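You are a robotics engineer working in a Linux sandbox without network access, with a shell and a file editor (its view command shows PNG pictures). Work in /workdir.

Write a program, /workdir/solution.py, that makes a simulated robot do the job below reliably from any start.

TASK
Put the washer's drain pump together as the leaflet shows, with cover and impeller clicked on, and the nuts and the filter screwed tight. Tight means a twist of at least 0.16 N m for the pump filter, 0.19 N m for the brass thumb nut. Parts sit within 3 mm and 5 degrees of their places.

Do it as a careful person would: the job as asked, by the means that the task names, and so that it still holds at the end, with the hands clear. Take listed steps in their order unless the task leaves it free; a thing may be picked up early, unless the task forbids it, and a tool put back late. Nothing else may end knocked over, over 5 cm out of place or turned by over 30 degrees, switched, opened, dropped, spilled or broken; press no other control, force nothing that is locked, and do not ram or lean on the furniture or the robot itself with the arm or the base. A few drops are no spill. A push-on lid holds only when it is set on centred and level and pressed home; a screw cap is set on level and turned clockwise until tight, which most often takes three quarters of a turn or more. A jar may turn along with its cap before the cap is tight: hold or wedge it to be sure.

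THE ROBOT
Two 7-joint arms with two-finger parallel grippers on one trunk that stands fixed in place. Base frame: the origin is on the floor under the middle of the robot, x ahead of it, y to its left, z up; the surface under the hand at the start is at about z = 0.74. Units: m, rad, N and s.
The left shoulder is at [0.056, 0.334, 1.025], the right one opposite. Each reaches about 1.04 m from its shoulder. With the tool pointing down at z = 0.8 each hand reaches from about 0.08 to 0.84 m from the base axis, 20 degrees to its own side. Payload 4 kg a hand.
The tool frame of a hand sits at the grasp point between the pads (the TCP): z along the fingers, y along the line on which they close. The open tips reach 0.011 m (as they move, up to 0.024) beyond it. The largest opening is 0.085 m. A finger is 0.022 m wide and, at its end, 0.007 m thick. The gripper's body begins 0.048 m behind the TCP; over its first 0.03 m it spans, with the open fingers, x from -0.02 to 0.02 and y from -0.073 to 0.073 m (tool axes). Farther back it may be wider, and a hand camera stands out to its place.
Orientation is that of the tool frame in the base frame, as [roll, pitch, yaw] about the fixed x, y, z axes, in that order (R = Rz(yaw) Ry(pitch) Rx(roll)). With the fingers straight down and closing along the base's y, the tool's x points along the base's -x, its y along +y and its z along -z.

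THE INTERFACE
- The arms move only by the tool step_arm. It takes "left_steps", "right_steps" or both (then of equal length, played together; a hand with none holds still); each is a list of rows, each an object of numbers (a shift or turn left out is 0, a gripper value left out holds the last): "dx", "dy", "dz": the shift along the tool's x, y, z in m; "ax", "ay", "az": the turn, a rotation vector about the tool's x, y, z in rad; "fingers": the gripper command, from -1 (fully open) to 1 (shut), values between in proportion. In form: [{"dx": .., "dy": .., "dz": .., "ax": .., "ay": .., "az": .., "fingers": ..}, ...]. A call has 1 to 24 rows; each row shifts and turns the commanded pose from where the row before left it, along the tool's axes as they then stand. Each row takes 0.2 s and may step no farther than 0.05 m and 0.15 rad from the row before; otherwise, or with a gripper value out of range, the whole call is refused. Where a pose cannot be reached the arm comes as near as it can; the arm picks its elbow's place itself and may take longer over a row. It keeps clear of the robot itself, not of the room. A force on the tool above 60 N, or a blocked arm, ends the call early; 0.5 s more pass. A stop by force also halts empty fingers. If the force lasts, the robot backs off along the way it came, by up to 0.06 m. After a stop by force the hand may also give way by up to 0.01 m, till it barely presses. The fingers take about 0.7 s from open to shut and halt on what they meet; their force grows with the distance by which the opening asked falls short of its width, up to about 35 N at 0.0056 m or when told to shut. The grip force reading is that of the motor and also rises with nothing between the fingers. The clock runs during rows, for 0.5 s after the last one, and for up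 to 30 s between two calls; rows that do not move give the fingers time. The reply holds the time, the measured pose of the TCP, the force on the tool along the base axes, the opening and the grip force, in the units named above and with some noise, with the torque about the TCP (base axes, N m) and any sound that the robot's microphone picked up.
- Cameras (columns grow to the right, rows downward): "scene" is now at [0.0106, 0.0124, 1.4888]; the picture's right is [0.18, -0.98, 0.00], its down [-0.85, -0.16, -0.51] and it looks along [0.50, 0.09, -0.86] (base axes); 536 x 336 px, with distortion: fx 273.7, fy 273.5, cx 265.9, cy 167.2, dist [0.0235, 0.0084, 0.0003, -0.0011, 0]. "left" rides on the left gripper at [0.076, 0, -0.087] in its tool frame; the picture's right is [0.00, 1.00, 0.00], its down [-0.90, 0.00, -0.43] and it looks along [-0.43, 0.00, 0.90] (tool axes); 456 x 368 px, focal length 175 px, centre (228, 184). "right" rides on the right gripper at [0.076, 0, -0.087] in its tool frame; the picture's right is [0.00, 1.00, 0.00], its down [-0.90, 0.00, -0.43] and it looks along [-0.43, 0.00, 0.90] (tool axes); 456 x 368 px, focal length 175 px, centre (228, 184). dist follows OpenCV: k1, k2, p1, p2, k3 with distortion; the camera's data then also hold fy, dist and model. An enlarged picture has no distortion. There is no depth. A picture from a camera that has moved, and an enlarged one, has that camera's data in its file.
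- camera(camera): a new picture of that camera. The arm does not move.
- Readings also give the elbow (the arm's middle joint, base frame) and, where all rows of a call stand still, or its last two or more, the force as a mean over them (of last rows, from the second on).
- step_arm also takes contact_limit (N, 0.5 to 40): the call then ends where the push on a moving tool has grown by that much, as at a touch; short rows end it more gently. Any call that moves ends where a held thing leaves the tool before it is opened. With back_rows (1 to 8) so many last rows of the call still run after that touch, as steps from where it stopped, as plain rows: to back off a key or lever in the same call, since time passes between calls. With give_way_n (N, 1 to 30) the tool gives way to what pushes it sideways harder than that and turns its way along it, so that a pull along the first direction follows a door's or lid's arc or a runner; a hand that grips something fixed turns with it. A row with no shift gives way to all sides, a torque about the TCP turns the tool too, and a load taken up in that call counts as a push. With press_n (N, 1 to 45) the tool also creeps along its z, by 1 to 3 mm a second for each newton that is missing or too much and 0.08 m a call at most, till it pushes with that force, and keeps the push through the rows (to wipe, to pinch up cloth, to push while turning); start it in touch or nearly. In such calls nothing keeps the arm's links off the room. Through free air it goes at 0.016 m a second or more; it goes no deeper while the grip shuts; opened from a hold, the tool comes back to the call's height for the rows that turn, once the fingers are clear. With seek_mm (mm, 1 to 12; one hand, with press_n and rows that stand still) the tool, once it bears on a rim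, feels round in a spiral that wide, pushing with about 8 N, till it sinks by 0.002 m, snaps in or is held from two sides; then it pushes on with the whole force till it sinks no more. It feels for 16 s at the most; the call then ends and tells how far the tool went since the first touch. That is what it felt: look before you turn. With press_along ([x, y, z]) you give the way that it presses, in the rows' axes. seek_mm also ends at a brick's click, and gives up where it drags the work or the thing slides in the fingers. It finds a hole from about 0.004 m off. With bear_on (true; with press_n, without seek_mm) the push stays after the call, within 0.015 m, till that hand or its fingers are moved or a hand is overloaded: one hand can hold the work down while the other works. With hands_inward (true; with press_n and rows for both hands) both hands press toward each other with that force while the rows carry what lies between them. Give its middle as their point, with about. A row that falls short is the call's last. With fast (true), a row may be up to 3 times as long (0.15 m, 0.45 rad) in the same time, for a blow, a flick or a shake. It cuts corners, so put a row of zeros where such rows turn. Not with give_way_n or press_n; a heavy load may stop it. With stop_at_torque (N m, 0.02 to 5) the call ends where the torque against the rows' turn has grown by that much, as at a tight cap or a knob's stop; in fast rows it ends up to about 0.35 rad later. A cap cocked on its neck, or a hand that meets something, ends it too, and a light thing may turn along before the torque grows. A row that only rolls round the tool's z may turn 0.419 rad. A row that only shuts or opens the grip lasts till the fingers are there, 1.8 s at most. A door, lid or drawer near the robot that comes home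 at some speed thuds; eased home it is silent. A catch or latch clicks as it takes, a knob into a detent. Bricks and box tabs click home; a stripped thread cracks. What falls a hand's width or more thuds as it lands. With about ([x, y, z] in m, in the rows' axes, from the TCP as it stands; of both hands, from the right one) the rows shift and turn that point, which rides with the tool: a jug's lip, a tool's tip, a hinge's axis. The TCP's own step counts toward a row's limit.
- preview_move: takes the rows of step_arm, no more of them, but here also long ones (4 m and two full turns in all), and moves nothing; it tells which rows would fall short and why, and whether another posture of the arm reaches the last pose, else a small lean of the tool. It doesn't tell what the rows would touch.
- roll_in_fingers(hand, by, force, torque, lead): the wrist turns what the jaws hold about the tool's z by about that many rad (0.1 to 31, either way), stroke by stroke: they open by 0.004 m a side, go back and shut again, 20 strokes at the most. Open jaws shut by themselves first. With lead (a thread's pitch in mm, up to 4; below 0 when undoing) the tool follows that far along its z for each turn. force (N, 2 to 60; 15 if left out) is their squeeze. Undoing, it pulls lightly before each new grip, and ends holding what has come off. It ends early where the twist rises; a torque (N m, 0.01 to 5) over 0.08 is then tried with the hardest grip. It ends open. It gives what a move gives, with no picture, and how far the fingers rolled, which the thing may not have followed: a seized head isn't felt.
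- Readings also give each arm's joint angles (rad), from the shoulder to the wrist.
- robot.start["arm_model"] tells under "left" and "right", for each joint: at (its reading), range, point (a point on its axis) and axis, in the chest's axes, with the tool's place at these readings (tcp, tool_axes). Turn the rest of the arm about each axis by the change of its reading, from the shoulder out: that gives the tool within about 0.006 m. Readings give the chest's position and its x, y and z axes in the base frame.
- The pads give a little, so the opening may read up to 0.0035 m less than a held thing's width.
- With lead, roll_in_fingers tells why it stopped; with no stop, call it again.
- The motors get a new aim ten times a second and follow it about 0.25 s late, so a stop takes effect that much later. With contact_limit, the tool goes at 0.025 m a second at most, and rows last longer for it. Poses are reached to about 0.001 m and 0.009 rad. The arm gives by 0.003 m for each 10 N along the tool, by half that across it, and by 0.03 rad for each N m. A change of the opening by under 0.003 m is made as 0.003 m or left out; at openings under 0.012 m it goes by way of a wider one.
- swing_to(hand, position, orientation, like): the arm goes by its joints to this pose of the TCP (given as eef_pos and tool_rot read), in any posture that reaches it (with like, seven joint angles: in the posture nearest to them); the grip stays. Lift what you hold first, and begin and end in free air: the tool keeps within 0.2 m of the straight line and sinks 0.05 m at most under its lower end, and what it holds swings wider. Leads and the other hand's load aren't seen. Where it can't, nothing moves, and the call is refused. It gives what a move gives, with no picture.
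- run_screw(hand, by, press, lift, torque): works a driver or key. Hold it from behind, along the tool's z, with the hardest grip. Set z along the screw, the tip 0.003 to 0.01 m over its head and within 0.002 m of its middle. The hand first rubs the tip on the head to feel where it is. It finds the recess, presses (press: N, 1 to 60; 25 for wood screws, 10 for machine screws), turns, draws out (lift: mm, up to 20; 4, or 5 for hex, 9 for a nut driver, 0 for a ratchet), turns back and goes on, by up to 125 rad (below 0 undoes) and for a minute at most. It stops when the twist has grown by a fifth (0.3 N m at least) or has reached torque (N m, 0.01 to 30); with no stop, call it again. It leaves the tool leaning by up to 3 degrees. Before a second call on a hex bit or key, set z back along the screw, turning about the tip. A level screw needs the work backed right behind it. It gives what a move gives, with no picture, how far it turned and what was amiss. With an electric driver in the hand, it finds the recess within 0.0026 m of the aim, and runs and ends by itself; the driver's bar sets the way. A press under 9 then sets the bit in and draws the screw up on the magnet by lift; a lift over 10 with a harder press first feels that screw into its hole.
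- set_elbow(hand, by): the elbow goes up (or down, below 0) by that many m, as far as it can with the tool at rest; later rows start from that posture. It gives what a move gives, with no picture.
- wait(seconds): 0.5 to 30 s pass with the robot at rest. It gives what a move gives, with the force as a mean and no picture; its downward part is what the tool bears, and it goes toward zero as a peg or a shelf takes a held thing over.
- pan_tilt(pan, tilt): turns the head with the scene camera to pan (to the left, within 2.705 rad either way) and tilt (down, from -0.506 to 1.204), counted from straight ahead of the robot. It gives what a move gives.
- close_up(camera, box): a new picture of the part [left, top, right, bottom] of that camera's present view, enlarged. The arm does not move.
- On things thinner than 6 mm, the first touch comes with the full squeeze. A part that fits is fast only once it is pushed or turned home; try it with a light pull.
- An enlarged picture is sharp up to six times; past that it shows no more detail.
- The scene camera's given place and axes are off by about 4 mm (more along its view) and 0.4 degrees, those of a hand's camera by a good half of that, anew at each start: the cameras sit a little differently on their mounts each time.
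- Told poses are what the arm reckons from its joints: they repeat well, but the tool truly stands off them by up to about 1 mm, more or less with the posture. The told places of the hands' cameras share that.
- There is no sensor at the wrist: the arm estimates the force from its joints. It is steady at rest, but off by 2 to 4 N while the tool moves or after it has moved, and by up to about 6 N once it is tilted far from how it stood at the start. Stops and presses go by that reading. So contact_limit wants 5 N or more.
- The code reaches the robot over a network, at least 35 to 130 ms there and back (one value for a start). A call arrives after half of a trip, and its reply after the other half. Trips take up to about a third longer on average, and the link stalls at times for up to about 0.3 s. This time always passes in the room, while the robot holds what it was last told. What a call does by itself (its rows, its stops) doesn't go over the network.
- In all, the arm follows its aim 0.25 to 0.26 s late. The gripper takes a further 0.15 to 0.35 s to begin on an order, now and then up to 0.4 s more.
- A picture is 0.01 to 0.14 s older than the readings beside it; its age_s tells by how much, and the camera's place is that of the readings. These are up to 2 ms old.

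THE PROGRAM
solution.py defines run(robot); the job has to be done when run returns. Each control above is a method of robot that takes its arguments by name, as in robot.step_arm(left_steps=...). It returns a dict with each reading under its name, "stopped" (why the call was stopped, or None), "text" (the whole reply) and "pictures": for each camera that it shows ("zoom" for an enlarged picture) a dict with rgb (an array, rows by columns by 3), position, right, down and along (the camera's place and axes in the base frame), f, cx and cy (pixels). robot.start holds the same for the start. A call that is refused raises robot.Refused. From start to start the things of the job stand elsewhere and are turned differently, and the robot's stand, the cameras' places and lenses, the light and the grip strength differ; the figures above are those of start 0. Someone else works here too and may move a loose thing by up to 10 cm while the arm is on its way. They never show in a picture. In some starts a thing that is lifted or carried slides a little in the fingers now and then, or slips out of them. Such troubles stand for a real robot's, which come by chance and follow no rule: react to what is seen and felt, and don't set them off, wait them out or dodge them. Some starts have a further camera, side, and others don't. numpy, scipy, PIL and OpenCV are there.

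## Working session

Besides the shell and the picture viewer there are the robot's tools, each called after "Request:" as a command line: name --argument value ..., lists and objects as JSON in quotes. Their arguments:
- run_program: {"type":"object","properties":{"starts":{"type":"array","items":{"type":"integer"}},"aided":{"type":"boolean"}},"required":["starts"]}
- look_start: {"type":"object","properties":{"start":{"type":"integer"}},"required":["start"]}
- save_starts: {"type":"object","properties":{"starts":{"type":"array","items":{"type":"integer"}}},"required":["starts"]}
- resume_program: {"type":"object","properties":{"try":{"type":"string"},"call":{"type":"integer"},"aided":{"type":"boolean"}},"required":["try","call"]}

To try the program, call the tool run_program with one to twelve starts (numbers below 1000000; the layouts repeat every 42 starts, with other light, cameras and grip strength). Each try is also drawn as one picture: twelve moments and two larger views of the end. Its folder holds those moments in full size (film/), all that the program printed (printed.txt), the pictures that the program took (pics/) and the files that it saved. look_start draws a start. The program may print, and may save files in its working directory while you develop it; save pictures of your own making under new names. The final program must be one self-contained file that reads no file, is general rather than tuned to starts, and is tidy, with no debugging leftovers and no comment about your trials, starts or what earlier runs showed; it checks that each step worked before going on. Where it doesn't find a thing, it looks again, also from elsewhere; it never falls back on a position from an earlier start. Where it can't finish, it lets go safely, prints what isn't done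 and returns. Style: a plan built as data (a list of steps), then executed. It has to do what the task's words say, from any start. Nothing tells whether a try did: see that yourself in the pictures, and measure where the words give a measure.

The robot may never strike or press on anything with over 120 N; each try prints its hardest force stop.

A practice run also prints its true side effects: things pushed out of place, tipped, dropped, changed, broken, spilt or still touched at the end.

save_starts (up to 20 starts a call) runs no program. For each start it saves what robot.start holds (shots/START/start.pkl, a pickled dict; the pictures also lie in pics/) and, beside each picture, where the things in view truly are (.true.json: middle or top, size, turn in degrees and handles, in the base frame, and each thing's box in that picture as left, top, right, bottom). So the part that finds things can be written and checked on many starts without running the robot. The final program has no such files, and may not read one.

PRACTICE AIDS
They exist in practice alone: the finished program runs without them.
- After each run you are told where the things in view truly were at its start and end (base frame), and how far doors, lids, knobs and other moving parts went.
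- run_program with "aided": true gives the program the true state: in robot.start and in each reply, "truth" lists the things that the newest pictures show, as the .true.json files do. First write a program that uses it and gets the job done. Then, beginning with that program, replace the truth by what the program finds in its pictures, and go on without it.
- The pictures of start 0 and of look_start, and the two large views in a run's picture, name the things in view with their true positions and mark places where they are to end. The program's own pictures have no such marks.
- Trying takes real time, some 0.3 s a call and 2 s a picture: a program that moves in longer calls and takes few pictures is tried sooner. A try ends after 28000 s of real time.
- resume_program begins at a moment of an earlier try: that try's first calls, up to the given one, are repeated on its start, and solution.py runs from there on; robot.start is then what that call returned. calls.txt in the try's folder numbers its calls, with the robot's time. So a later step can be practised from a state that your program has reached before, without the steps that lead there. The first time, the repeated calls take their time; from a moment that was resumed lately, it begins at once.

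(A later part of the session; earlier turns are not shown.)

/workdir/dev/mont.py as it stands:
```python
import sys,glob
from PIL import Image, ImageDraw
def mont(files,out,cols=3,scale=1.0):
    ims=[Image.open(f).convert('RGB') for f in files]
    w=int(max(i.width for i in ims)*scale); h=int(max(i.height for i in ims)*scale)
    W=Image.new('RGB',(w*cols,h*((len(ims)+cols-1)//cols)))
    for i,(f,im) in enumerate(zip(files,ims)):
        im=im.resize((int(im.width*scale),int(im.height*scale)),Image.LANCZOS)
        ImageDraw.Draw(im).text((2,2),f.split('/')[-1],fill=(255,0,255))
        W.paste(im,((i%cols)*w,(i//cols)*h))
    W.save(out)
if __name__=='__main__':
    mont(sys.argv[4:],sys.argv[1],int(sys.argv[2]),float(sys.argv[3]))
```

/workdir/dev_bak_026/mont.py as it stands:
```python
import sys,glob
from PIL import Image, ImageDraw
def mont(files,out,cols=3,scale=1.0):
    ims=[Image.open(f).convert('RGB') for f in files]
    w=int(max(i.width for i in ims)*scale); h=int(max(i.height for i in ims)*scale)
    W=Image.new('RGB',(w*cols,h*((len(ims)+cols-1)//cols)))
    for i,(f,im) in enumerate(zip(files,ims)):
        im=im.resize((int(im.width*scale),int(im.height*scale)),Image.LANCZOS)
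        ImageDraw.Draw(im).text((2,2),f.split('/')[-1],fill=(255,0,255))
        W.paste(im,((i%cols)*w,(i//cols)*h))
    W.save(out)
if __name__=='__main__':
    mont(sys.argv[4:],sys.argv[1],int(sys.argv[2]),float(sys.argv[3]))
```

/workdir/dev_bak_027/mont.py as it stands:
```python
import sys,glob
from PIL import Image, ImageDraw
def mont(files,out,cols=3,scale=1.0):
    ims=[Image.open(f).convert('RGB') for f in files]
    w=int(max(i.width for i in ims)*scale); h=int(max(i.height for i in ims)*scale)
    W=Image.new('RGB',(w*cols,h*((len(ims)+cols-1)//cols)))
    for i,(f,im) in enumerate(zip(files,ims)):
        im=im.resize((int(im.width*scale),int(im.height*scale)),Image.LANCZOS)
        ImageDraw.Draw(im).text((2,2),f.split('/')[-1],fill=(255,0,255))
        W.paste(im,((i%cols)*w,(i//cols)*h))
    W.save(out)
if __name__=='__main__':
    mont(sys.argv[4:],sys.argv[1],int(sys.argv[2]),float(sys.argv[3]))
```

Request:
run_program --starts '[6,8,9,10,11,12,13,14,15,16]' --aided true

```text
start 6: the program ran to its end; ended at 1097 s after 691 calls; force stops 0; side effects: none; picture: runs/029_start6/film.png
truly, at the start (base frame, m): magnet rotor middle [0.649, -0.158, 0.767], turned -91.0 degrees; shaft guide middle [0.348, 0.241, 0.748], turned 100.0 degrees; seal ring middle [0.644, 0.138, 0.744], turned -99.0 degrees; pump housing middle [0.628, -0.305, 0.776], turned -73.0 degrees; coil cover middle [0.699, -0.097, 0.751], turned -13.0 degrees; impeller middle [0.42, 0.044, 0.748], turned 124.0 degrees; pump filter middle [0.452, -0.181, 0.766], turned -109.0 degrees; brass thumb nut middle [0.682, 0.049, 0.747], turned 119.0 degrees; brass thumb nut middle [0.587, -0.165, 0.747], turned 116.0 degrees
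truly, at the end (base frame, m): magnet rotor middle [0.6, -0.03, 0.795], turned -46.0 degrees; shaft guide middle [0.6, -0.03, 0.802], turned 26.0 degrees; seal ring middle [0.6, -0.03, 0.804], turned -124.0 degrees; pump housing middle [0.6, -0.03, 0.845], turned -90.0 degrees; coil cover middle [0.544, -0.03, 0.777], turned -90.0 degrees; impeller middle [0.6, -0.03, 0.819], turned 75.0 degrees; pump filter middle [0.6, -0.03, 0.87], turned -164.0 degrees; brass thumb nut middle [0.6, 0.037, 0.822], turned -1.0 degrees; brass thumb nut middle [0.6, -0.097, 0.822], turned 135.0 degrees
Once more, as the shaft guide is not seen to sit right.
Once more, as the fingers missed the shaft guide.
The pump is put together.

start 8: the program ran to its end; ended at 992 s after 622 calls; force stops 0; side effects: none; picture: runs/029_start8/film.png
truly, at the start (base frame, m): magnet rotor middle [0.56, 0.278, 0.767], turned 39.0 degrees; shaft guide middle [0.612, 0.253, 0.748], turned 59.0 degrees; seal ring middle [0.429, 0.038, 0.744], turned 109.0 degrees; pump housing middle [0.78, -0.176, 0.776], turned 72.0 degrees; coil cover middle [0.453, 0.19, 0.751], turned 74.0 degrees; impeller middle [0.569, 0.349, 0.748], turned 50.0 degrees; pump filter middle [0.431, -0.219, 0.766], turned 102.0 degrees; brass thumb nut middle [0.535, -0.134, 0.747], turned -177.0 degrees; brass thumb nut middle [0.443, -0.065, 0.747], turned 26.0 degrees
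truly, at the end (base frame, m): magnet rotor middle [0.6, 0.07, 0.795], turned 10.0 degrees; shaft guide middle [0.6, 0.07, 0.802], turned 27.0 degrees; seal ring middle [0.6, 0.069, 0.804], turned 85.0 degrees; pump housing middle [0.6, 0.069, 0.845], turned -90.0 degrees; coil cover middle [0.544, 0.07, 0.777], turned 90.0 degrees; impeller middle [0.6, 0.07, 0.819], turned -15.0 degrees; pump filter middle [0.6, 0.069, 0.87], turned -165.0 degrees; brass thumb nut middle [0.6, 0.137, 0.822], turned -137.0 degrees; brass thumb nut middle [0.6, 0.003, 0.822], turned 75.0 degrees
The pump is put together.

start 9: the program ran to its end; ended at 1070 s after 670 calls; force stops 0; side effects: none; picture: runs/029_start9/film.png
truly, at the start (base frame, m): magnet rotor middle [0.533, -0.16, 0.767], turned 68.0 degrees; shaft guide middle [0.622, 0.271, 0.748], turned 65.0 degrees; seal ring middle [0.654, 0.175, 0.744], turned 114.0 degrees; pump housing middle [0.579, -0.311, 0.776], turned -116.0 degrees; coil cover middle [0.528, 0.271, 0.751], turned 157.0 degrees; impeller middle [0.716, 0.346, 0.748], turned 77.0 degrees; pump filter middle [0.418, 0.028, 0.766], turned 151.0 degrees; brass thumb nut middle [0.329, -0.053, 0.747], turned 22.0 degrees; brass thumb nut middle [0.546, 0.191, 0.747], turned 13.0 degrees; drain pump leaflet middle [0.875, 0.117, 0.873], turned -96.0 degrees
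truly, at the end (base frame, m): magnet rotor middle [0.6, 0.02, 0.795], turned 111.0 degrees; shaft guide middle [0.6, 0.02, 0.802], turned 109.0 degrees; seal ring middle [0.601, 0.02, 0.804], turned 94.0 degrees; pump housing middle [0.6, 0.02, 0.845], turned -90.0 degrees; coil cover middle [0.544, 0.02, 0.777], turned 90.0 degrees; impeller middle [0.6, 0.02, 0.819], turned -16.0 degrees; pump filter middle [0.6, 0.02, 0.87], turned -164.0 degrees; brass thumb nut middle [0.6, -0.047, 0.822], turned 11.0 degrees; brass thumb nut middle [0.6, 0.087, 0.822], turned -32.0 degrees
Once more, as the coil cover is not where it was.
The pump is put together.

start 10: the program ran to its end; ended at 1126 s after 679 calls; force stops 0; side effects: none; picture: runs/029_start10/film.png
truly, at the start (base frame, m): magnet rotor middle [0.709, 0.25, 0.767], turned 22.0 degrees; shaft guide middle [0.62, 0.157, 0.748], turned 78.0 degrees; seal ring middle [0.509, -0.075, 0.744], turned -96.0 degrees; pump housing middle [0.7, -0.318, 0.776], turned -47.0 degrees; coil cover middle [0.723, -0.098, 0.751], turned -70.0 degrees; impeller middle [0.427, 0.292, 0.748], turned 64.0 degrees; pump filter middle [0.722, 0.018, 0.766], turned -96.0 degrees; brass thumb nut middle [0.447, 0.003, 0.747], turned -23.0 degrees; brass thumb nut middle [0.538, -0.145, 0.747], turned -172.0 degrees
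truly, at the end (base frame, m): magnet rotor middle [0.651, 0.02, 0.795], turned 38.0 degrees; shaft guide middle [0.65, 0.02, 0.802], turned 61.0 degrees; seal ring middle [0.65, 0.02, 0.804], turned -116.0 degrees; pump housing middle [0.65, 0.02, 0.845], turned -90.0 degrees; coil cover middle [0.594, 0.02, 0.777], turned -90.0 degrees; impeller middle [0.651, 0.02, 0.819], turned -45.0 degrees; pump filter middle [0.722, 0.018, 0.766], turned -96.0 degrees; brass thumb nut middle [0.65, -0.047, 0.822], turned 29.0 degrees; brass thumb nut middle [0.65, 0.087, 0.822], turned -176.0 degrees
Once more, as no hand reaches the pump filter.
Once more, as no hand reaches the pump filter.
Once more, as no hand reaches the pump filter.
Once more, as no hand reaches the pump filter.
Once more, as no hand reaches the pump filter.
Once more, as no hand reaches the pump filter.
Stopped, as the pump filter could not be fitted. Not done: pump filter.

start 11: the program ran to its end; ended at 1366 s after 910 calls; force stops 0; side effects: none; picture: runs/029_start11/film.png
truly, at the start (base frame, m): magnet rotor middle [0.712, -0.078, 0.767], turned -126.0 degrees; shaft guide middle [0.518, 0.282, 0.748], turned -9.0 degrees; seal ring middle [0.625, 0.383, 0.744], turned -92.0 degrees; pump housing middle [0.681, -0.321, 0.776], turned 38.0 degrees; coil cover middle [0.774, 0.306, 0.751], turned 79.0 degrees; impeller middle [0.667, 0.145, 0.748], turned 44.0 degrees; pump filter middle [0.489, -0.268, 0.766], turned -94.0 degrees; brass thumb nut middle [0.5, 0.155, 0.747], turned 79.0 degrees; brass thumb nut middle [0.497, -0.119, 0.747], turned -16.0 degrees
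truly, at the end (base frame, m): magnet rotor middle [0.65, 0.02, 0.795], turned -111.0 degrees; shaft guide middle [0.65, 0.02, 0.802], turned -54.0 degrees; seal ring middle [0.65, 0.02, 0.804], turned 163.0 degrees; pump housing middle [0.65, 0.02, 0.845], turned -90.0 degrees; coil cover middle [0.594, 0.02, 0.777], turned 90.0 degrees; impeller middle [0.65, 0.02, 0.819], turned 103.0 degrees; pump filter middle [0.65, 0.02, 0.87], turned -90.0 degrees; brass thumb nut middle [0.65, -0.047, 0.822], turned -58.0 degrees; brass thumb nut middle [0.65, 0.087, 0.822], turned 46.0 degrees
Once more, as the left hand was stopped: stopped in row 21 (left hand): the held thing left the tool; the commanded pose is now th
Once more, as the coil cover is not where it was.
Once more, as the right hand was stopped: stopped in row 8 (right hand): the held thing left the tool; the commanded pose is now t
Once more, as the left hand was stopped: stopped in row 1 (left hand): the held thing left the tool; the commanded pose is now the
The pump is put together.

start 12: the program ran to its end; ended at 1359 s after 916 calls; force stops 0; side effects: none; picture: runs/029_start12/film.png
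truly, at the start (base frame, m): magnet rotor middle [0.591, 0.02, 0.767], turned 45.0 degrees; shaft guide middle [0.7, 0.379, 0.748], turned -160.0 degrees; seal ring middle [0.508, 0.326, 0.744], turned -26.0 degrees; pump housing middle [0.708, -0.044, 0.776], turned 78.0 degrees; coil cover middle [0.516, 0.186, 0.751], turned -93.0 degrees; impeller middle [0.582, 0.409, 0.748], turned -49.0 degrees; pump filter middle [0.565, -0.179, 0.766], turned -2.0 degrees; brass thumb nut middle [0.466, 0.083, 0.747], turned -20.0 degrees; brass thumb nut middle [0.531, -0.01, 0.747], turned 64.0 degrees
truly, at the end (base frame, m): magnet rotor middle [0.65, 0.17, 0.795], turned 45.0 degrees; shaft guide middle [0.65, 0.17, 0.802], turned 90.0 degrees; seal ring middle [0.65, 0.17, 0.804], turned -96.0 degrees; pump housing middle [0.65, 0.17, 0.845], turned -89.0 degrees; coil cover middle [0.594, 0.17, 0.777], turned -90.0 degrees; impeller middle [0.65, 0.17, 0.819], turned -76.0 degrees; pump filter middle [0.795, 0.141, 0.766], turned -116.0 degrees; brass thumb nut middle [0.65, 0.103, 0.822], turned -58.0 degrees; brass thumb nut middle [0.65, 0.237, 0.822], turned 79.0 degrees
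Once more, as the pump housing is not seen in the fingers.
Once more, as the left hand was stopped: stopped in row 5 (left hand): the held thing left the tool; the commanded pose is now the
Once more, as the left hand was stopped: stopped in row 13 (left hand): the held thing left the tool; the commanded pose is now th
Once more, as the left hand did not get where it was to go.
Once more, as the left hand did not get where it was to go.
Once more, as the left hand did not get where it was to go.
Once more, as the left hand did not get where it was to go.
Once more, as the left hand did not get where it was to go.
Stopped, as the pump filter could not be fitted. Not done: pump filter.

start 13: the program ran to its end; ended at 1087 s after 692 calls; force stops 0; side effects: none; picture: runs/029_start13/film.png
truly, at the start (base frame, m): magnet rotor middle [0.699, 0.112, 0.767], turned -92.0 degrees; shaft guide middle [0.617, 0.279, 0.748], turned -142.0 degrees; seal ring middle [0.422, 0.231, 0.744], turned -46.0 degrees; pump housing middle [0.559, -0.097, 0.776], turned -173.0 degrees; coil cover middle [0.411, 0.01, 0.751], turned 77.0 degrees; impeller middle [0.542, 0.252, 0.748], turned 110.0 degrees; pump filter middle [0.663, -0.204, 0.766], turned 10.0 degrees; brass thumb nut middle [0.422, -0.1, 0.747], turned -167.0 degrees; brass thumb nut middle [0.518, -0.261, 0.747], turned -149.0 degrees
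truly, at the end (base frame, m): magnet rotor middle [0.6, 0.07, 0.795], turned -18.0 degrees; shaft guide middle [0.6, 0.07, 0.802], turned -111.0 degrees; seal ring middle [0.601, 0.07, 0.804], turned -142.0 degrees; pump housing middle [0.6, 0.07, 0.845], turned -90.0 degrees; coil cover middle [0.544, 0.07, 0.777], turned 90.0 degrees; impeller middle [0.6, 0.07, 0.819], turned 150.0 degrees; pump filter middle [0.6, 0.07, 0.87], turned -75.0 degrees; brass thumb nut middle [0.6, 0.003, 0.822], turned -164.0 degrees; brass thumb nut middle [0.6, 0.137, 0.822], turned -132.0 degrees
The pump is put together.

start 14: the program ran to its end; ended at 1229 s after 787 calls; force stops 0; side effects: none; picture: runs/029_start14/film.png
truly, at the start (base frame, m): magnet rotor middle [0.657, 0.266, 0.767], turned -68.0 degrees; shaft guide middle [0.749, 0.032, 0.748], turned -16.0 degrees; seal ring middle [0.745, 0.245, 0.744], turned 129.0 degrees; pump housing middle [0.666, -0.105, 0.776], turned 86.0 degrees; coil cover middle [0.541, 0.388, 0.751], turned 29.0 degrees; impeller middle [0.459, 0.158, 0.748], turned -20.0 degrees; pump filter middle [0.557, -0.006, 0.766], turned 4.0 degrees; brass thumb nut middle [0.421, 0.242, 0.747], turned 172.0 degrees; brass thumb nut middle [0.734, 0.142, 0.747], turned -147.0 degrees
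truly, at the end (base frame, m): magnet rotor middle [0.65, 0.12, 0.795], turned -39.0 degrees; shaft guide middle [0.65, 0.12, 0.802], turned -38.0 degrees; seal ring middle [0.65, 0.12, 0.804], turned 172.0 degrees; pump housing middle [0.65, 0.12, 0.845], turned -90.0 degrees; coil cover middle [0.594, 0.12, 0.777], turned 90.0 degrees; impeller middle [0.65, 0.12, 0.819], turned -31.0 degrees; pump filter middle [0.65, 0.12, 0.87], turned 62.0 degrees; brass thumb nut middle [0.65, 0.053, 0.822], turned -115.0 degrees; brass thumb nut middle [0.65, 0.187, 0.822], turned -75.0 degrees
Once more, as the fingers missed the shaft guide.
The pump is put together.

start 15: the program ran to its end; ended at 1036 s after 634 calls; force stops 0; side effects: none; picture: runs/029_start15/film.png
truly, at the start (base frame, m): magnet rotor middle [0.48, 0.108, 0.767], turned -160.0 degrees; shaft guide middle [0.464, 0.057, 0.748], turned 50.0 degrees; seal ring middle [0.697, 0.149, 0.744], turned -172.0 degrees; pump housing middle [0.619, -0.178, 0.776], turned -104.0 degrees; coil cover middle [0.539, 0.204, 0.751], turned 102.0 degrees; impeller middle [0.597, 0.282, 0.748], turned 40.0 degrees; pump filter middle [0.388, -0.137, 0.766], turned -164.0 degrees; brass thumb nut middle [0.502, -0.076, 0.747], turned -86.0 degrees; brass thumb nut middle [0.631, 0.202, 0.747], turned -134.0 degrees
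truly, at the end (base frame, m): magnet rotor middle [0.6, 0.07, 0.795], turned 155.0 degrees; shaft guide middle [0.6, 0.07, 0.802], turned 20.0 degrees; seal ring middle [0.601, 0.07, 0.804], turned -117.0 degrees; pump housing middle [0.601, 0.07, 0.845], turned -90.0 degrees; coil cover middle [0.544, 0.07, 0.777], turned 90.0 degrees; impeller middle [0.6, 0.07, 0.819], turned 45.0 degrees; pump filter middle [0.601, 0.07, 0.87], turned -163.0 degrees; brass thumb nut middle [0.6, 0.003, 0.822], turned -3.0 degrees; brass thumb nut middle [0.6, 0.137, 0.822], turned 153.0 degrees
The pump is put together.

start 16: the program ran to its end; ended at 916 s after 567 calls; force stops 0; side effects: none; picture: runs/029_start16/film.png
truly, at the start (base frame, m): magnet rotor middle [0.707, 0.172, 0.767], turned -168.0 degrees; shaft guide middle [0.535, 0.511, 0.748], turned 111.0 degrees; seal ring middle [0.389, 0.335, 0.744], turned 126.0 degrees; pump housing middle [0.522, -0.103, 0.776], turned 151.0 degrees; coil cover middle [0.68, 0.302, 0.751], turned 14.0 degrees; impeller middle [0.494, 0.367, 0.748], turned -138.0 degrees; pump filter middle [0.456, 0.061, 0.766], turned -52.0 degrees; brass thumb nut middle [0.663, 0.044, 0.747], turned 79.0 degrees; brass thumb nut middle [0.651, -0.008, 0.747], turned -107.0 degrees
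truly, at the end (base frame, m): magnet rotor middle [0.6, 0.17, 0.795], turned 116.0 degrees; shaft guide middle [0.6, 0.17, 0.802], turned 81.0 degrees; seal ring middle [0.6, 0.169, 0.804], turned 4.0 degrees; pump housing middle [0.6, 0.169, 0.845], turned -90.0 degrees; coil cover middle [0.544, 0.17, 0.777], turned 90.0 degrees; impeller middle [0.6, 0.17, 0.819], turned -150.0 degrees; pump filter middle [0.6, 0.169, 0.87], turned 108.0 degrees; brass thumb nut middle [0.6, 0.237, 0.822], turned -37.0 degrees; brass thumb nut middle [0.6, 0.103, 0.822], turned -101.0 degrees
The pump is put together.
```

```bash
cd /workdir; rm -rf dev_bak_029; cp -r dev dev_bak_029; echo == 12; grep -nE "fallen|choose|^>>|left the tool|thud" runs/029_start12/log.txt | cut -c1-220 | tail -42
```

```text
== 12
24:   choose coil cover tilt 0 left 49 slant 0 -> 0 goal tilt 0 0s
52:   choose magnet rotor tilt 0 left 6 slant 0 -> 0 goal tilt 0 1s
83:   choose shaft guide tilt 0 left 17 slant 0 -> 0 goal tilt 0 1s
107:   choose impeller tilt 0 left 27 slant 0 -> 0 goal tilt 0 0s
135:   choose seal ring tilt 0 left 8 slant 0 -> 0 goal tilt 0 1s
157:   choose pump housing tilt 0 None 0s
159:   choose pump housing tilt 0 right 56 slant 12 -> 12 goal tilt 0 2s
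175:   choose pump housing tilt 0 left 56 slant 0 -> 0 goal tilt 0 0s
208:>> Once more, as the pump housing is not seen in the fingers.
232:   fallen54 housing share 0.83 spot [379.3   0.3] x1 at [378.3  -0.8   0.1] tilt 0 true-fit [ 0.8  1.7 -0.1] tilt 0 vs 0 32s
233:   choose pump housing tilt 0 left 56 slant 0 -> 0 goal tilt 0 0s
241:#225 t339 step_ l n24  p[377.2  -0.4 165.8] h-116 f[0.1 0.8 0.3] tz-0.050 g34.7/2 j[-0.8  0.5  1.   0.8] stopped in row 5 (left hand): the held thing left the tool
242:>> Once more, as the left hand was stopped: stopped in row 5 (left hand): the held thing left the tool; the commanded pose is now the measured one.
265:   fallen61 housing share 0.86 spot [384.8   6.7] x1 at [385.1   8.7   1.2] tilt 0 true-fit [-0.9 -0.6 -1.2] tilt 0 vs 0 32s
267:   choose pump housing tilt 0 left 56 slant 0 -> 0 goal tilt 0 0s
290:   choose brass thumb nut tilt 0 left 24.6 slant 0 -> 0 goal tilt 0 1s
488:   choose brass thumb nut tilt 0 left 24.6 slant 0 -> 0 goal tilt 0 1s
675:   choose pump filter tilt 79 left 57.8 slant 48 -> 31 goal tilt 0 1s
684:#655 t1054 step_ l n19  p[617.6  68.4 217.5] h49 f[0.2 1.7 0.9] tz-0.030 g2.0/2 j[ 0.  -0.4  0.9 -0.9] heard: thud | stopped in row 13 (left hand): the held thing left the tool
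685:>> Once more, as the left hand was stopped: stopped in row 13 (left hand): the held thing left the tool; the commanded pose is now the measured one.
718:>> Once more, as the left hand did not get where it was to go.
750:>> Once more, as the left hand did not get where it was to go.
782:>> Once more, as the left hand did not get where it was to go.
814:>> Once more, as the left hand did not get where it was to go.
846:>> Once more, as the left hand did not get where it was to go.
853:>> Stopped, as the pump filter could not be fitted. Not done: pump filter.
```

View /workdir/runs/029_start10/film.png

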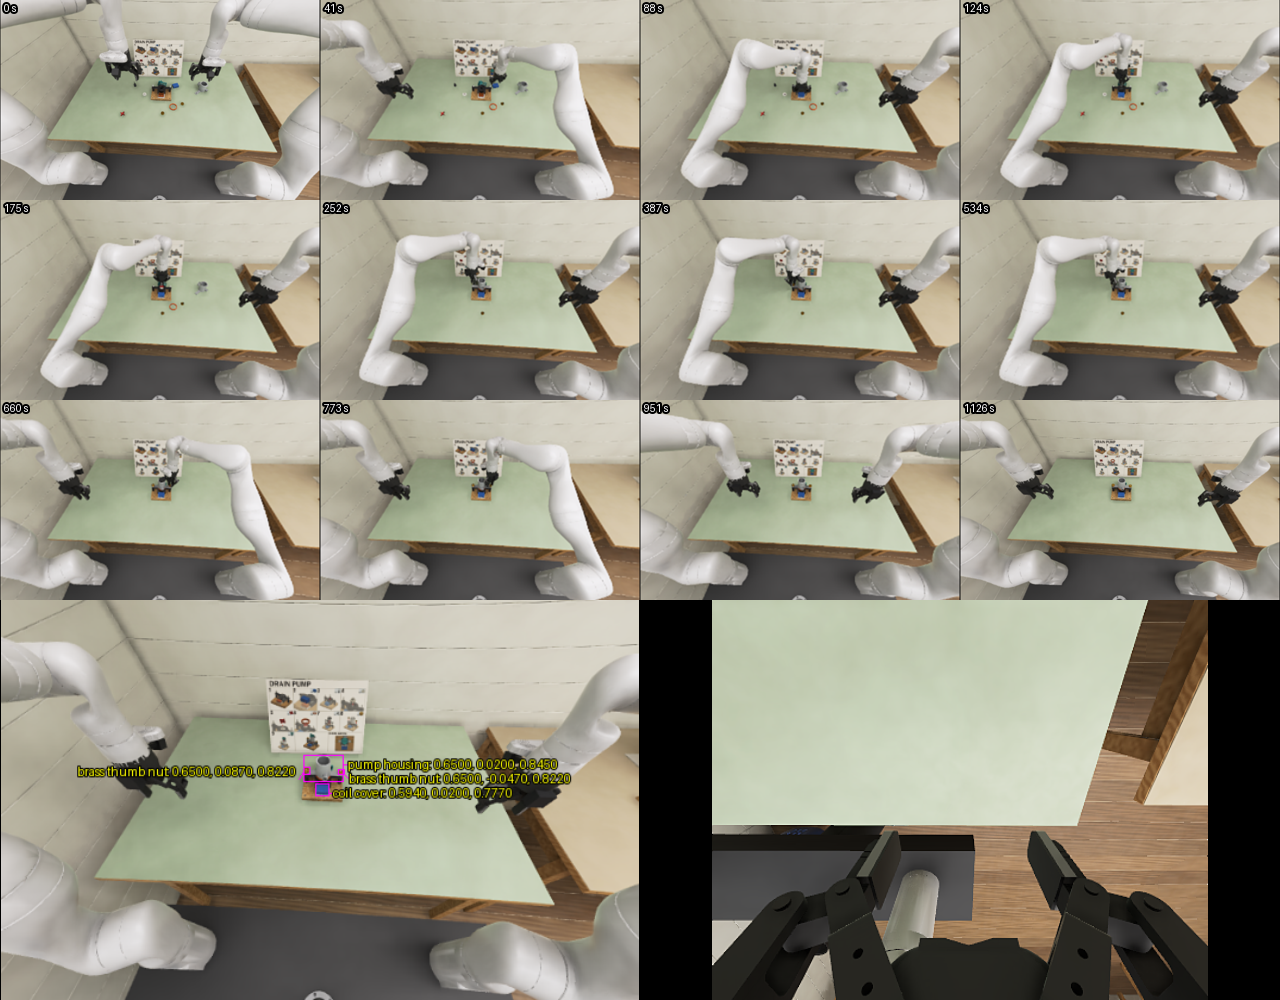

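```bash
cd /workdir; sed -n 686,720p runs/029_start12/log.txt | cut -c1-250; echo; sed -n 186,210p runs/029_start12/log.txt | cut -c1-220
```

```text
#656 t1055 step_ l n1  p[617.4  68.1 217.7] h49 f[0.2 1.8 1. ] tz-0.050 g13.9/0 j[ 0.  -0.4  0.9 -0.9] 
#657 t1056 step_ l n1  p[617.4  68.1 217.7] h49 f[0.2 1.7 1. ] tz-0.060 g13.9/0 j[ 0.  -0.4  0.9 -0.9] 
#658 t1059 step_ l n10  p[399.7 300.  261.3] h48 f[-1.   0.8  0. ] tz0.130 g13.9/0 j[ 0.1 -0.5  1.1 -0.3] 
#659 t1061 swing l n0  p[399.9 299.7 260.6] h0 f[-0.6 -0.2  0.7] tz-0.090 g13.9/0 j[-0.2  0.   1.1 -0.1] 
#660 t1062 step_ r n1  p[ 379.  -430.   260.6] h0 f[0.7 0.4 0.2] tz0.150 g85.1/0 j[-0.2  0.   1.1  0.3] 
#661 t1064 step_ r n5  p[ 399.4 -299.   260.2] h0 f[1.1 0.7 0.3] tz0.180 g85.1/0 j[-0.3  0.1  1.1 -0.1] 
#662 t1064 swing r n0  p[ 400.4 -300.   260. ] h0 f[-0.3  0.3  0. ] tz0.130 g85.1/0 j[-0.2  0.   1.1 -0.1] 
#663 t1067 step_ l n7  p[600.  219.7 219.1] h0 f[ 0.1  0.8 -0.4] tz0.000 g13.9/0 j[-0.2  0.1  1.3 -0.3] 
#664 t1068 step_ l n1  p[599.9 219.9 219.5] h0 f[ 0.2  0.7 -0.3] tz0.000 g84.8/0 j[-0.2  0.1  1.3 -0.3] 
   fit83 filter share 0.63 at [828.3 126.5  18.8] rot [ 24.  -82.7 -72.1] moved [ 1.2  0.4 -0.6] recognise [63, 56, 36, 65] 0.9s
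#668 t1073 step_ r n7  p[ 599.8 -219.8  218.9] h0 f[-0.4  0.6  0.6] tz0.140 g85.1/0 j[-0.2  0.1  1.3 -0.3] 
#669 t1074 step_ r n1  p[ 599.6 -220.1  219.1] h0 f[-0.4  0.6  0.5] tz0.140 g85.1/0 j[-0.2  0.1  1.3 -0.3] 
#672 t1076 step_ l n7  p[399.7 220.7 219.4] h0 f[ 1.5 -0.1 -0.3] tz-0.080 g84.8/0 j[-0.2  0.1  1.  -0.4] 
#673 t1077 step_ l n1  p[399.7 220.7 219.4] h0 f[ 1.3 -0.2 -0.2] tz-0.040 g84.8/0 j[-0.2  0.1  1.  -0.4] 
#676 t1080 step_ r n7  p[ 399.5 -219.7  219.6] h0 f[1.4 0.6 1.3] tz0.170 g85.1/0 j[-0.2  0.1  1.  -0.4] 
#677 t1080 step_ r n1  p[ 399.9 -219.7  219.5] h0 f[1.4 0.6 1.2] tz0.170 g85.1/0 j[-0.2  0.1  1.  -0.4] 
#680 t1083 step_ l n7  p[500.5 400.7 219.4] h0 f[ 0.4 -0.4 -0.4] tz-0.030 g84.8/0 j[-0.1  0.1  1.1  0.1] 
#681 t1084 step_ l n1  p[500.5 400.  219.8] h0 f[ 0.4 -0.4 -0.4] tz-0.030 g84.8/0 j[-0.1  0.1  1.1  0.1] 
#684 t1086 step_ r n7  p[ 499.4 -401.   219.6] h-0 f[0.  1.3 0.2] tz0.130 g85.1/0 j[-0.1  0.1  1.1  0.1] 
#685 t1087 step_ r n1  p[ 499.4 -400.8  219.3] h-0 f[0.1 1.3 0.1] tz0.120 g85.1/0 j[-0.1  0.1  1.1  0.1] 
#688 t1090 step_ l n11  p[519.1  38.4 219.2] h-0 f[ 0.4 -0.8 -1. ] tz0.050 g84.8/0 j[-0.2  0.1  1.3 -0.6] 
#689 t1090 step_ l n1  p[518.8  39.5 219.5] h-0 f[ 0.1 -0.8 -0.6] tz-0.050 g84.8/0 j[-0.2  0.1  1.3 -0.6] 
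#692 t1094 step_ l n12  p[378.2 430.4 259.9] h0 f[-0.5  0.7  0.2] tz-0.070 g84.8/0 j[ 0.  -0.   1.1  0.3] 
#693 t1097 step_ r n11  p[519.9 -39.6 219.9] h-0 f[0.8 2.4 1.2] tz0.310 g85.1/0 j[-0.2  0.1  1.3 -0.7] 
#694 t1098 step_ r n1  p[519.9 -40.  220.1] h-0 f[0.8 2.5 1.3] tz0.310 g85.1/0 j[-0.2  0.1  1.3 -0.7] 
#697 t1101 step_ r n12  p[ 379.5 -430.2  259.3] h-0 f[ 0.3 -0.7 -0.4] tz0.260 g85.1/0 j[-0.  -0.   1.1  0.3] 
#698 t1104 step_ l n10  p[680.2 300.5 219.4] h0 f[-0.1  0.4 -0.7] tz-0.140 g84.8/0 j[-0.   0.   1.4 -0.1] 
#699 t1105 step_ l n1  p[680.  300.6 219.6] h0 f[-0.1  0.4 -0.9] tz-0.150 g84.8/0 j[-0.   0.   1.4 -0.1] 
   fit84 filter share 0.80 at [823.8 120.   19.1] rot [-87.1  -8.5  79.1] moved [ 1.4  0.1 -0.3] recognise [80, 80, 79, 81] 1.1s
#703 t1110 step_ l n1  p[680.  300.6 219.5] h0 f[-0.2  0.4 -0.8] tz-0.150 g84.8/0 j[-0.   0.   1.4 -0.1] 
#704 t1112 step_ l n5  p[733.2 210.5 200.9] h0 f[ 0.1  0.2 -1.1] tz-0.090 g84.8/0 j[-0.   0.   1.6 -0.2] 
#706 t1114 step_ l n6  p[731.9 130.1 200.6] h0 f[ 0.8 -0.4 -0.2] tz-0.040 g84.8/0 j[ 0.  -0.   1.9 -0.3] left hand out of reach, approached as far as the arm can: row 4 (row 4: joint 4 at its end (1 is at the shoulder); short by 0.032 m and 0.0 rad)
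>> Once more, as the left hand did not get where it was to go.
#707 t1115 step_ l n1  p[731.9 130.1 200.6] h0 f[ 0.7 -0.5 -0.2] tz-0.050 g84.8/0 j[ 0.  -0.   1.9 -0.3] 
#708 t1118 step_ l n11  p[400.1 301.1 259.5] h0 f[ 0.5  1.  -0.3] tz-0.040 g84.8/0 j[ 0.  -0.   1.1 -0.1] 

   fit43 body share 0.80 at [650.9 170.8   0.9] rot [-0.1 -0.1  0.1] moved [1.4 3.2 0.5] sight_pump [55, 55, 28, 80, 54] 0.9s
   fit44 housing share 0.56 at [649.  168.2  90.6] rot [-0.1 -0.1 -1.3] moved [-0.8  0.1 -6. ] aim [46, 56, 56, 35, 54] 0.4s
   aim pump housing true-prior [-1.8 -1.   6.6] tilt 0 vs 0 true-fit [-1.6 -0.2  0.6] tilt 0 vs 0
#170 t228 step_ l n1  p[651.8 170.5 178.8] h61 f[-0.6 -0.3 -1. ] tz-0.020 g54.8/31 j[ 0.1 -0.1  1.3 -1.3] 
   fit45 body share 0.81 at [650.9 170.6   1.1] rot [-0.1 -0.2  0.1] moved [-0.  -0.1  0.2] sight_pump [80, 80, 80, 80, 80] 0.9s
   fit46 housing share 0.53 at [651.  170.5  94.3] rot [-0.2  0.1 -0.3] moved [ 0.1 -0.3 -0.3] aim [53, 53, 39, 38, 53] 0.4s
   aim pump housing true-prior [-0.7  0.5  0.6] tilt 0 vs 0 true-fit [-0.5  0.3  0.3] tilt 0 vs 0
#173 t231 step_ l n1  p[650.5 170.2 179.4] h62 f[-0.5 -0.5 -1. ] tz-0.200 g54.8/31 j[ 0.1 -0.1  1.3 -1.3] 
#174 t231 step_ l n1  p[651.4 171.5 179.1] h62 f[-0.4 -0.4 -0.6] tz-0.220 g54.8/31 j[ 0.1 -0.1  1.3 -1.3] 
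#175 t232 step_ l n1  p[651.1 170.2 178.8] h61 f[-0.2 -0.4 -0.3] tz-0.070 g54.8/32 j[ 0.1 -0.1  1.3 -1.3] 
#176 t234 step_ l n9 {'contact_limit': 8} p[651.7 170.2 174.7] h61 f[-0.2 -0.1  1.3] tz-0.050 g54.8/31 j[ 0.1 -0.1  1.3 -1.3] stopped in row 5 (left hand): TOUCH
#177 t243 step_ l n5 {'press_n': 12, 'seek_mm': 3} p[658.2 181.2 163.3] h61 f[ 0.6 -0.3  0.1] tz0.030 g54.8/31 j[ 0.1 -0.1  1.2 -1.2] the left tool went since the first touch: [0.0067, 0.0108, -0.0116] | stopped in row 5
   lower False [ 7.  10.5  8.8]
#178 t244 step_ l n1  p[658.3 181.  181.1] h61 f[ 0.   0.6 -1.3] tz-0.140 g54.8/32 j[ 0.1 -0.1  1.3 -1.2] 
   fit47 body share 0.81 at [651.  170.9   1.3] rot [-0.1 -0.2  0.1] moved [0.1 0.3 0.2] sight_pump [81, 81, 81, 81, 81] 1.1s
   fit48 housing share 0.41 at [658.4 177.   93.7] rot [-2.6 -0.5 -0.6] moved [ 0.  -0.4 -3. ] aim [34, 40, 40, 37, 37] 0.4s
   aim pump housing true-prior [-4.6  0.3 -1.2] tilt 9 vs 3 true-fit [-4.6  0.3 -1.2] tilt 9 vs 3
#181 t251 step_ l n24  p[377.5  -0.1 180.4] h-120 f[ 0.1 -0.8  0.1] tz-0.140 g54.8/32 j[-0.7  0.4  1.1  0.9] 
#182 t252 step_ l n4  p[377.5  -0.2  93. ] h-120 f[ 0.6  0.3 -1.6] tz-0.060 g54.8/32 j[-0.6  0.5  0.9  0.8] 
#183 t254 step_ l n5 {'contact_limit': 6} p[378.3  -0.6  84.1] h-120 f[ 1.  -0.1  0.5] tz-0.080 g54.8/31 j[-0.6  0.5  0.8  0.8] stopped in row 5 (left hand): TOUCH
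#184 t255 step_ l n1  p[378.3  -0.6  84. ] h-120 f[ 0.6 -0.3 -0.6] tz-0.080 g69.6/0 j[-0.6  0.5  0.8  0.8] 
#185 t256 step_ l n1  p[376.6  -0.2 126.1] h-120 f[ 0.3 -0.5  0.1] tz-0.050 g69.6/0 j[-0.7  0.5  0.9  0.9] 
>> Once more, as the pump housing is not seen in the fingers.
#186 t257 step_ l n1  p[376.4  -0.5 126. ] h-120 f[ 0.8 -0.7  0.3] tz-0.110 g81.5/0 j[-0.7  0.5  0.9  0.9] 
#187 t258 step_ l n1  p[376.8  -1.5 126.2] h-120 f[ 0.4 -0.4  0.4] tz-0.110 g81.5/0 j[-0.7  0.5  0.9  0.9] 
```

```bash
cd /workdir; grep -n -B26 -A3 "shaft guide is not seen to sit" runs/029_start6/log.txt | cut -c1-200; grep -n -B9 "missed the shaft guide" runs/029_start6/log.txt runs/029_start14/log.txt | cut -c16-200; grep -h tight runs/029_start*/log.txt | tr '\n' ' '
```

```text
96-#95 t144 step_ r n1  p[600.1 -29.3 121.7] h60 f[ 0.5 -0.2  0.5] tz-0.010 g30.7/0 j[-0.3  0.3  1.2  0.4] 
97-#96 t147 step_ r n13  p[347.7 240.7  51.7] h135 f[ 0.5 -0.9  1.5] tz-0.070 g30.7/0 j[-0.5  0.5  1.2  1. ] 
98-   fit21 guide share 0.92 at [346.5 241.   -0.2] rot [-0.  0. -0.] moved [ 0.2  0.  -0.2] take [92] 0.1s
99-#98 t148 step_ r n1  p[347.1 240.1  51.4] h135 f[ 0.7 -0.7  1.2] tz-0.030 g30.7/0 j[-0.5  0.5  1.2  1. ] 
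100-#99 t148 step_ r n1  p[346.8 241.   51.4] h135 f[ 0.3 -1.1  0.9] tz-0.050 g30.7/0 j[-0.5  0.5  1.2  1. ] 
101-#100 t150 step_ r n5 {'contact_limit': 8} p[346.8 240.8  34.6] h135 f[-0.1  0.   1.9] tz0.030 g30.7/0 j[-0.5  0.5  1.1  1. ] 
102-#101 t151 step_ r n1  p[346.8 240.6  34.6] h135 f[-0.1 -0.2  2.1] tz0.040 g30.7/0 j[-0.5  0.5  1.1  1. ] 
103-#102 t152 step_ r n1  p[346.9 240.7  34.7] h135 f[-0.1 -0.1  2.3] tz0.030 g16.6/35 j[-0.5  0.5  1.1  1. ] 
104-#103 t157 step_ r n21  p[600.1 -30.2 123.9] h60 f[ 0.9 -0.5  1.4] tz-0.070 g16.6/35 j[-0.3  0.2  1.2  0.4] 
105-   fit22 body share 0.80 at [600.4 -29.1  -0.2] rot [ 0.1 -0.1  0.2] moved [-0.2  0.  -0.3] sight_pump [80, 80, 79, 79, 80] 0.7s
106-   fit23 guide share 0.73 at [600.  -29.9  87.9] rot [  0.3   0.1 -74.7] moved [-0.4 -0.3 -1.1] aim [73, 73, 72, 73, 72] 0.3s
107-   aim shaft guide true-prior [-1.4  0.3 -0. ] tilt 0 vs 0 true-fit [-0.9  0.6 -1.1] tilt 0 vs 0
108-#106 t159 step_ r n1  p[599.9 -30.3 122.1] h60 f[ 0.6 -0.5  1.4] tz-0.040 g16.6/35 j[-0.3  0.2  1.2  0.4] 
109-#107 t160 step_ r n1  p[599.5 -29.1 122.1] h60 f[ 1.2 -0.7  1.1] tz-0.040 g16.6/34 j[-0.3  0.2  1.2  0.4] 
110-#108 t161 step_ r n1  p[599.6 -29.2 122.2] h60 f[ 1.3 -0.7  1.3] tz-0.030 g16.6/34 j[-0.3  0.2  1.2  0.4] 
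111-#109 t164 step_ r n12 {'contact_limit': 8} p[600.5 -29.4  88.4] h60 f[ 0.9 -1.   3.8] tz-0.010 g16.6/35 j[-0.3  0.3  1.1  0.4] 
112-   lower True [ 0.1 -0.  -1.5]
113-#110 t165 step_ r n1  p[600.5 -29.4  88.3] h60 f[ 1.4 -0.6  2.4] tz-0.010 g25.6/0 j[-0.3  0.3  1.1  0.4] 
114-#111 t166 step_ r n1  p[600.6 -30.3 118.3] h60 f[ 0.8 -1.1  1.4] tz-0.110 g25.6/0 j[-0.3  0.2  1.2  0.4] 
115-   fit24 guide share 0.65 at [601.3 -27.3  60.1] rot [ -0.2  -0.1 -74.7] moved [1.  1.9 6.2] inspect [59, 59, 57, 64, 65] 0.2s
116-   inspect shaft guide 6.2 [1.  1.9]
117-#113 t168 step_ r n1  p[600.5 -29.9 118.8] h60 f[ 0.8 -1.   1.3] tz-0.100 g60.5/0 j[-0.3  0.2  1.2  0.4] 
118-#114 t170 step_ r n10  p[600.7 -27.3 121.6] h-0 f[ 0.2 -0.2  1.3] tz0.000 g60.5/0 j[-0.1  0.1  1.2 -0.5] 
119-   fit25 body share 0.84 at [600.8 -30.4  -0.2] rot [ 0.1 -0.1  0.1] moved [ 0.4 -1.3 -0.1] sight_pump [83, 83, 83, 83, 83] 0.8s
120-   fit26 guide share 0.69 at [602.9 -30.3  59.9] rot [ -0.1  -0.  -74.7] moved [ 2.2  0.2 -0.2] inspect [65, 61, 62, 49, 68] 0.3s
121-   inspect shaft guide 6.1 [2.2 0.2]
122:>> Once more, as the shaft guide is not seen to sit right.
123-#117 t173 step_ r n1  p[600.8 -27.4 121.8] h-0 f[ 0.3 -0.1  1.3] tz-0.020 g72.3/0 j[-0.1  0.1  1.2 -0.5] 
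124-#118 t174 step_ r n1  p[600.8 -27.4 126.5] h-0 f[-0.1 -0.7 -0.4] tz-0.080 g72.3/0 j[-0.1  0.1  1.2 -0.5] 
125-#119 t177 step_ r n11  p[ 399.  -298.8  260.8] h-0 f[0.9 0.6 1. ] tz-0.050 g72.3/0 j[-0.   0.   1.1 -0.1] 
/log.txt-136-   choose shaft guide tilt 0 right 17 slant 0 -> 0 goal tilt 0 1s
/log.txt-137-#132 t200 step_ r n1  p[ 579.4 -130.4  151.2] h30 f[0.7 0.3 0.8] tz-0.140 g31.4/0 j[-0.3  0.3  1.1 -0. ] 
/log.txt-138-#133 t202 step_ r n5  p[600.5 -29.1 111.1] h30 f[ 0.5 -1.3  2. ] tz-0.010 g31.4/0 j[-0.3  0.3  1.2 -0.2] 
/log.txt-139-   fit28 guide share 0.63 at [602.4 -28.7  58.8] rot [-0.  0.  0.] moved [ 0.7 -0.   0.2] take [62, 37, 34, 31] 0.2s
/log.txt-140-#135 t203 step_ r n1  p[602.6 -29.7 110.5] h30 f[ 0.3 -1.3  1.6] tz0.020 g31.4/0 j[-0.3  0.3  1.2 -0.1] 
/log.txt-141-#136 t204 step_ r n1  p[602.4 -28.4 110.3] h30 f[ 0.8 -1.   1.5] tz0.040 g31.4/0 j[-0.3  0.3  1.2 -0.1] 
/log.txt-142-#137 t206 step_ r n5 {'contact_limit': 8} p[602.6 -28.3  93.2] h30 f[0.6 0.4 1.9] tz-0.010 g31.4/0 j[-0.3  0.3  1.2 -0.1] 
/log.txt-143-#138 t206 step_ r n1  p[602.5 -28.3  93.4] h30 f[0.7 0.4 1.9] tz-0.010 g31.4/0 j[-0.3  0.3  1.2 -0.1] 
/log.txt-144-#139 t208 step_ r n1  p[602.6 -28.2  94.1] h30 f[1.  0.4 2.6] tz-0.010 g5.8/34 j[-0.3  0.3  1.2 -0.1] 
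/log.txt:145:>> Once more, as the fingers missed the shaft guide.

4/log.txt-79-   choose shaft guide tilt 0 None 0s
4/log.txt-80-   choose shaft guide tilt 0 left 17 slant 24 -> 24 goal tilt 0 1s
4/log.txt-81-#76 t94 step_ l n1  p[650.4 121.  121.5] h30 f[-0.7  0.6 -1.1] tz0.090 g30.7/0 j[ 0.1 -0.   1.2 -0.8] 
4/log.txt-82-#77 t97 step_ l n16  p[741.2  39.2  48.4] h-45 f[0.8 1.3 0.2] tz0.030 g30.7/0 j[-0.3  0.1  0.6  0.4] 
4/log.txt-83-   fit25 guide share 0.89 at [749.4  30.9   1.4] rot [-0. -0. -0.] moved [ 0.5 -0.6  1.2] take [88] 0.1s
4/log.txt-84-#79 t98 step_ l n1  p[742.5  37.6  50.7] h-45 f[0.5 2.1 0.8] tz-0.110 g30.7/0 j[-0.3  0.1  0.6  0.4] 
4/log.txt-85-#80 t100 step_ l n4 {'contact_limit': 8} p[742.1  37.2  36.8] h-45 f[0.7 1.3 1.4] tz-0.060 g30.7/0 j[-0.3  0.1  0.6  0.4] 
4/log.txt-86-#81 t100 step_ l n1  p[742.   37.6  36.6] h-45 f[0.9 1.2 1.3] tz-0.060 g30.7/0 j[-0.3  0.1  0.6  0.4] 
4/log.txt-87-#82 t102 step_ l n1  p[743.1  37.5  39.6] h-45 f[-0.2  1.5  5.2] tz-0.100 g0.0/32 j[-0.3  0.1  0.6  0.4] 
4/log.txt:88:>> Once more, as the fingers missed the shaft guide.
   tight [ 28.  15. -23.  12.  39.]    tight [35.]    tight [11.  1. 29. 32.]    tight [ 13.  24.  23. -14.  19.  35.]    tight [31. 33.]    tight [24. 29.  6. 21. 41.]    tight [11. 28. 11.  5. 41.]    tight [27. 39.]    tight [28. 30.]    tight [33.]    tight [49.]    tight [23.  8. -9. 18. 23. 32. 17. 23.  6. 23. 14. 28.]    tight [111.]    tight [17. 29. 38.]    tight [37.]    tight [98.]    tight [35.]    tight [34.]    tight [27. 29.]    tight [25. 41.]    tight [27. 23.  9. 16. 30.]    tight [56.]    tight [31. 30.]    tight [35.]    tight [92.]    tight [50.]    tight [25. 33. 19.  8. 11. 16. 26.]    tight [ 30. 108.] 
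```

```bash
cd /workdir; grep -h "inspect shaft guide" runs/029_start*/log.txt runs/027_start*/log.txt | tr '\n' ' '; echo; for n in "coil cover" "magnet rotor" impeller "seal ring" "pump housing" "brass thumb nut" "pump filter"; do echo -n "$n: "; grep -h "inspect $n" runs/029_start*/log.txt | sed "s/   inspect $n //" | awk '{printf "%s ", $1}'; echo; done; sed -n 146,185p runs/029_start6/log.txt | grep -v step_ | cut -c1-200; python3 dev/mont.py /tmp/m.png 3 0.7 runs/029_start6/fit024*.jpg runs/029_start6/fit026*.jpg runs/029_start6/fit028*.jpg
```

```text
   inspect shaft guide -1.9 [-0.9  1. ]    inspect shaft guide -3.4 [-1.4  1.4]    inspect shaft guide -2.9 [-1.3  0.5]    inspect shaft guide 3.2 [0.5 0.1]    inspect shaft guide 4.9 [ 0.  -1.6]    inspect shaft guide 3.7 [ 0.4 -0.3]    inspect shaft guide 3.6 [ 0.4 -0.6]    inspect shaft guide 2.7 [ 0.7 -0.8]    inspect shaft guide 6.2 [1.  1.9]    inspect shaft guide 6.1 [2.2 0.2]    inspect shaft guide -2.9 [-1.5 -0.5]    inspect shaft guide -3.6 [-1.2  1.3]    inspect shaft guide 2.9 [0.2 0.4]    inspect shaft guide 3.8 [ 0.2 -0.6]    inspect shaft guide 5.7 [ 0.5 -1.5]    inspect shaft guide 3.4 [0.2 0.1]    inspect shaft guide -2.7 [-1.2 -0.7] 
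coil cover: 1.5 1.1 1.5 1.7 1.3 1.7 1.7 1.8 1.9 2.0 
magnet rotor: 0.9 0.3 0.7 0.9 1.1 0.9 0.0 1.3 0.9 0.6 
impeller: 1.6 0.9 0.9 0.9 -0.4 1.6 0.7 0.9 0.9 1.6 
seal ring: 0.6 -0.7 0.6 2.5 0.2 0.7 1.8 -0.2 0.9 2.0 0.1 0.3 0.8 0.0 2.2 -0.2 
pump housing: 0.5 -0.3 -0.6 0.8 -0.7 0.7 0.2 0.7 -0.3 0.1 
brass thumb nut: 7.0 6.6 0.2 6.7 6.9 1.1 6.2 6.4 0.8 6.6 6.2 0.2 6.2 6.7 0.6 6.5 5.9 0.2 6.8 6.7 0.2 6.8 6.5 0.6 6.2 6.4 -0.1 5.9 5.8 -0.3 6.9 6.4 0.6 6.0 6.0 -0.3 6.0 6.1 0.1 6.7 6.4 0.2 6.4 6.3 0.5 6.1 6.5 0.1 6.3 6.4 0.1 6.5 6.6 0.7 6.4 6.4 0.3 6.2 8.4 0.3 
pump filter: 8.6 8.5 0.4 7.9 8.3 0.0 7.7 8.6 0.2 8.8 8.2 0.1 9.0 8.4 0.5 8.7 8.4 0.5 9.3 7.9 0.6 8.8 8.5 0.6 
#143 t215 swing r n0  p[ 400.1 -300.1  260.2] h0 f[ 1.4 -0.5  1. ] tz-0.080 g17.9/0 j[-0.2  0.   1.1 -0.1] 
#147 t219 swing l n0  p[399.6 300.3 260. ] h0 f[0.4 0.  0.1] tz0.160 g24.0/0 j[-0.2  0.   1.1 -0.1] 
   fallen29 guide share 0.73 spot [602.4 -28.7] x4 at [600.8 -29.3  58.2] tilt 7 true-fit [-0.3 -1.5 -4.1] tilt 0 vs 7 7s
   choose shaft guide tilt 0 right 17 slant 0 -> 0 goal tilt 0 1s
   fit30 guide share 0.58 at [601.5 -29.5  56.8] rot [-0.  0. -0.] moved [-0.9 -0.8  0.5] take [57, 58] 0.1s
   fit31 body share 0.81 at [600.6 -29.8  -0.1] rot [ 0.1 -0.2  0.1] moved [-0.2  0.5  0.1] sight_pump [81, 81, 81, 80, 81] 0.7s
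   fit32 guide share 0.78 at [599.8 -30.3  86. ] rot [-0.1  0.1 -0. ] moved [-0.6 -0.4 -2.5] aim [78, 78, 78, 78, 77] 0.2s
   aim shaft guide true-prior [-1.7  0.3  2.5] tilt 0 vs 0 true-fit [-1.   0.2  0. ] tilt 0 vs 0
   lower True [-0.   0.2 -0.3]
   fit33 guide share 0.82 at [599.  -30.4  51. ] rot [ 0.  -0.1 -0. ] moved [-1.5 -0.5 -2.9] inspect [61, 58, 60, 62, 82] 0.2s
   inspect shaft guide -2.9 [-1.5 -0.5]
STATE done2 after call 169
   fit34 ring share 0.91 at [644.1 138.9  -0.6] rot [ 0. -0. -0.] moved [ 0.1  0.9 -0.6] recognise [90, 31, 20] 0.1s
   fit35 nut share 0.82 at [682.8  50.1   0.1] rot [-0.  0. -0.] moved [0.2 0.1 0.1] recognise [82] 0.0s
```

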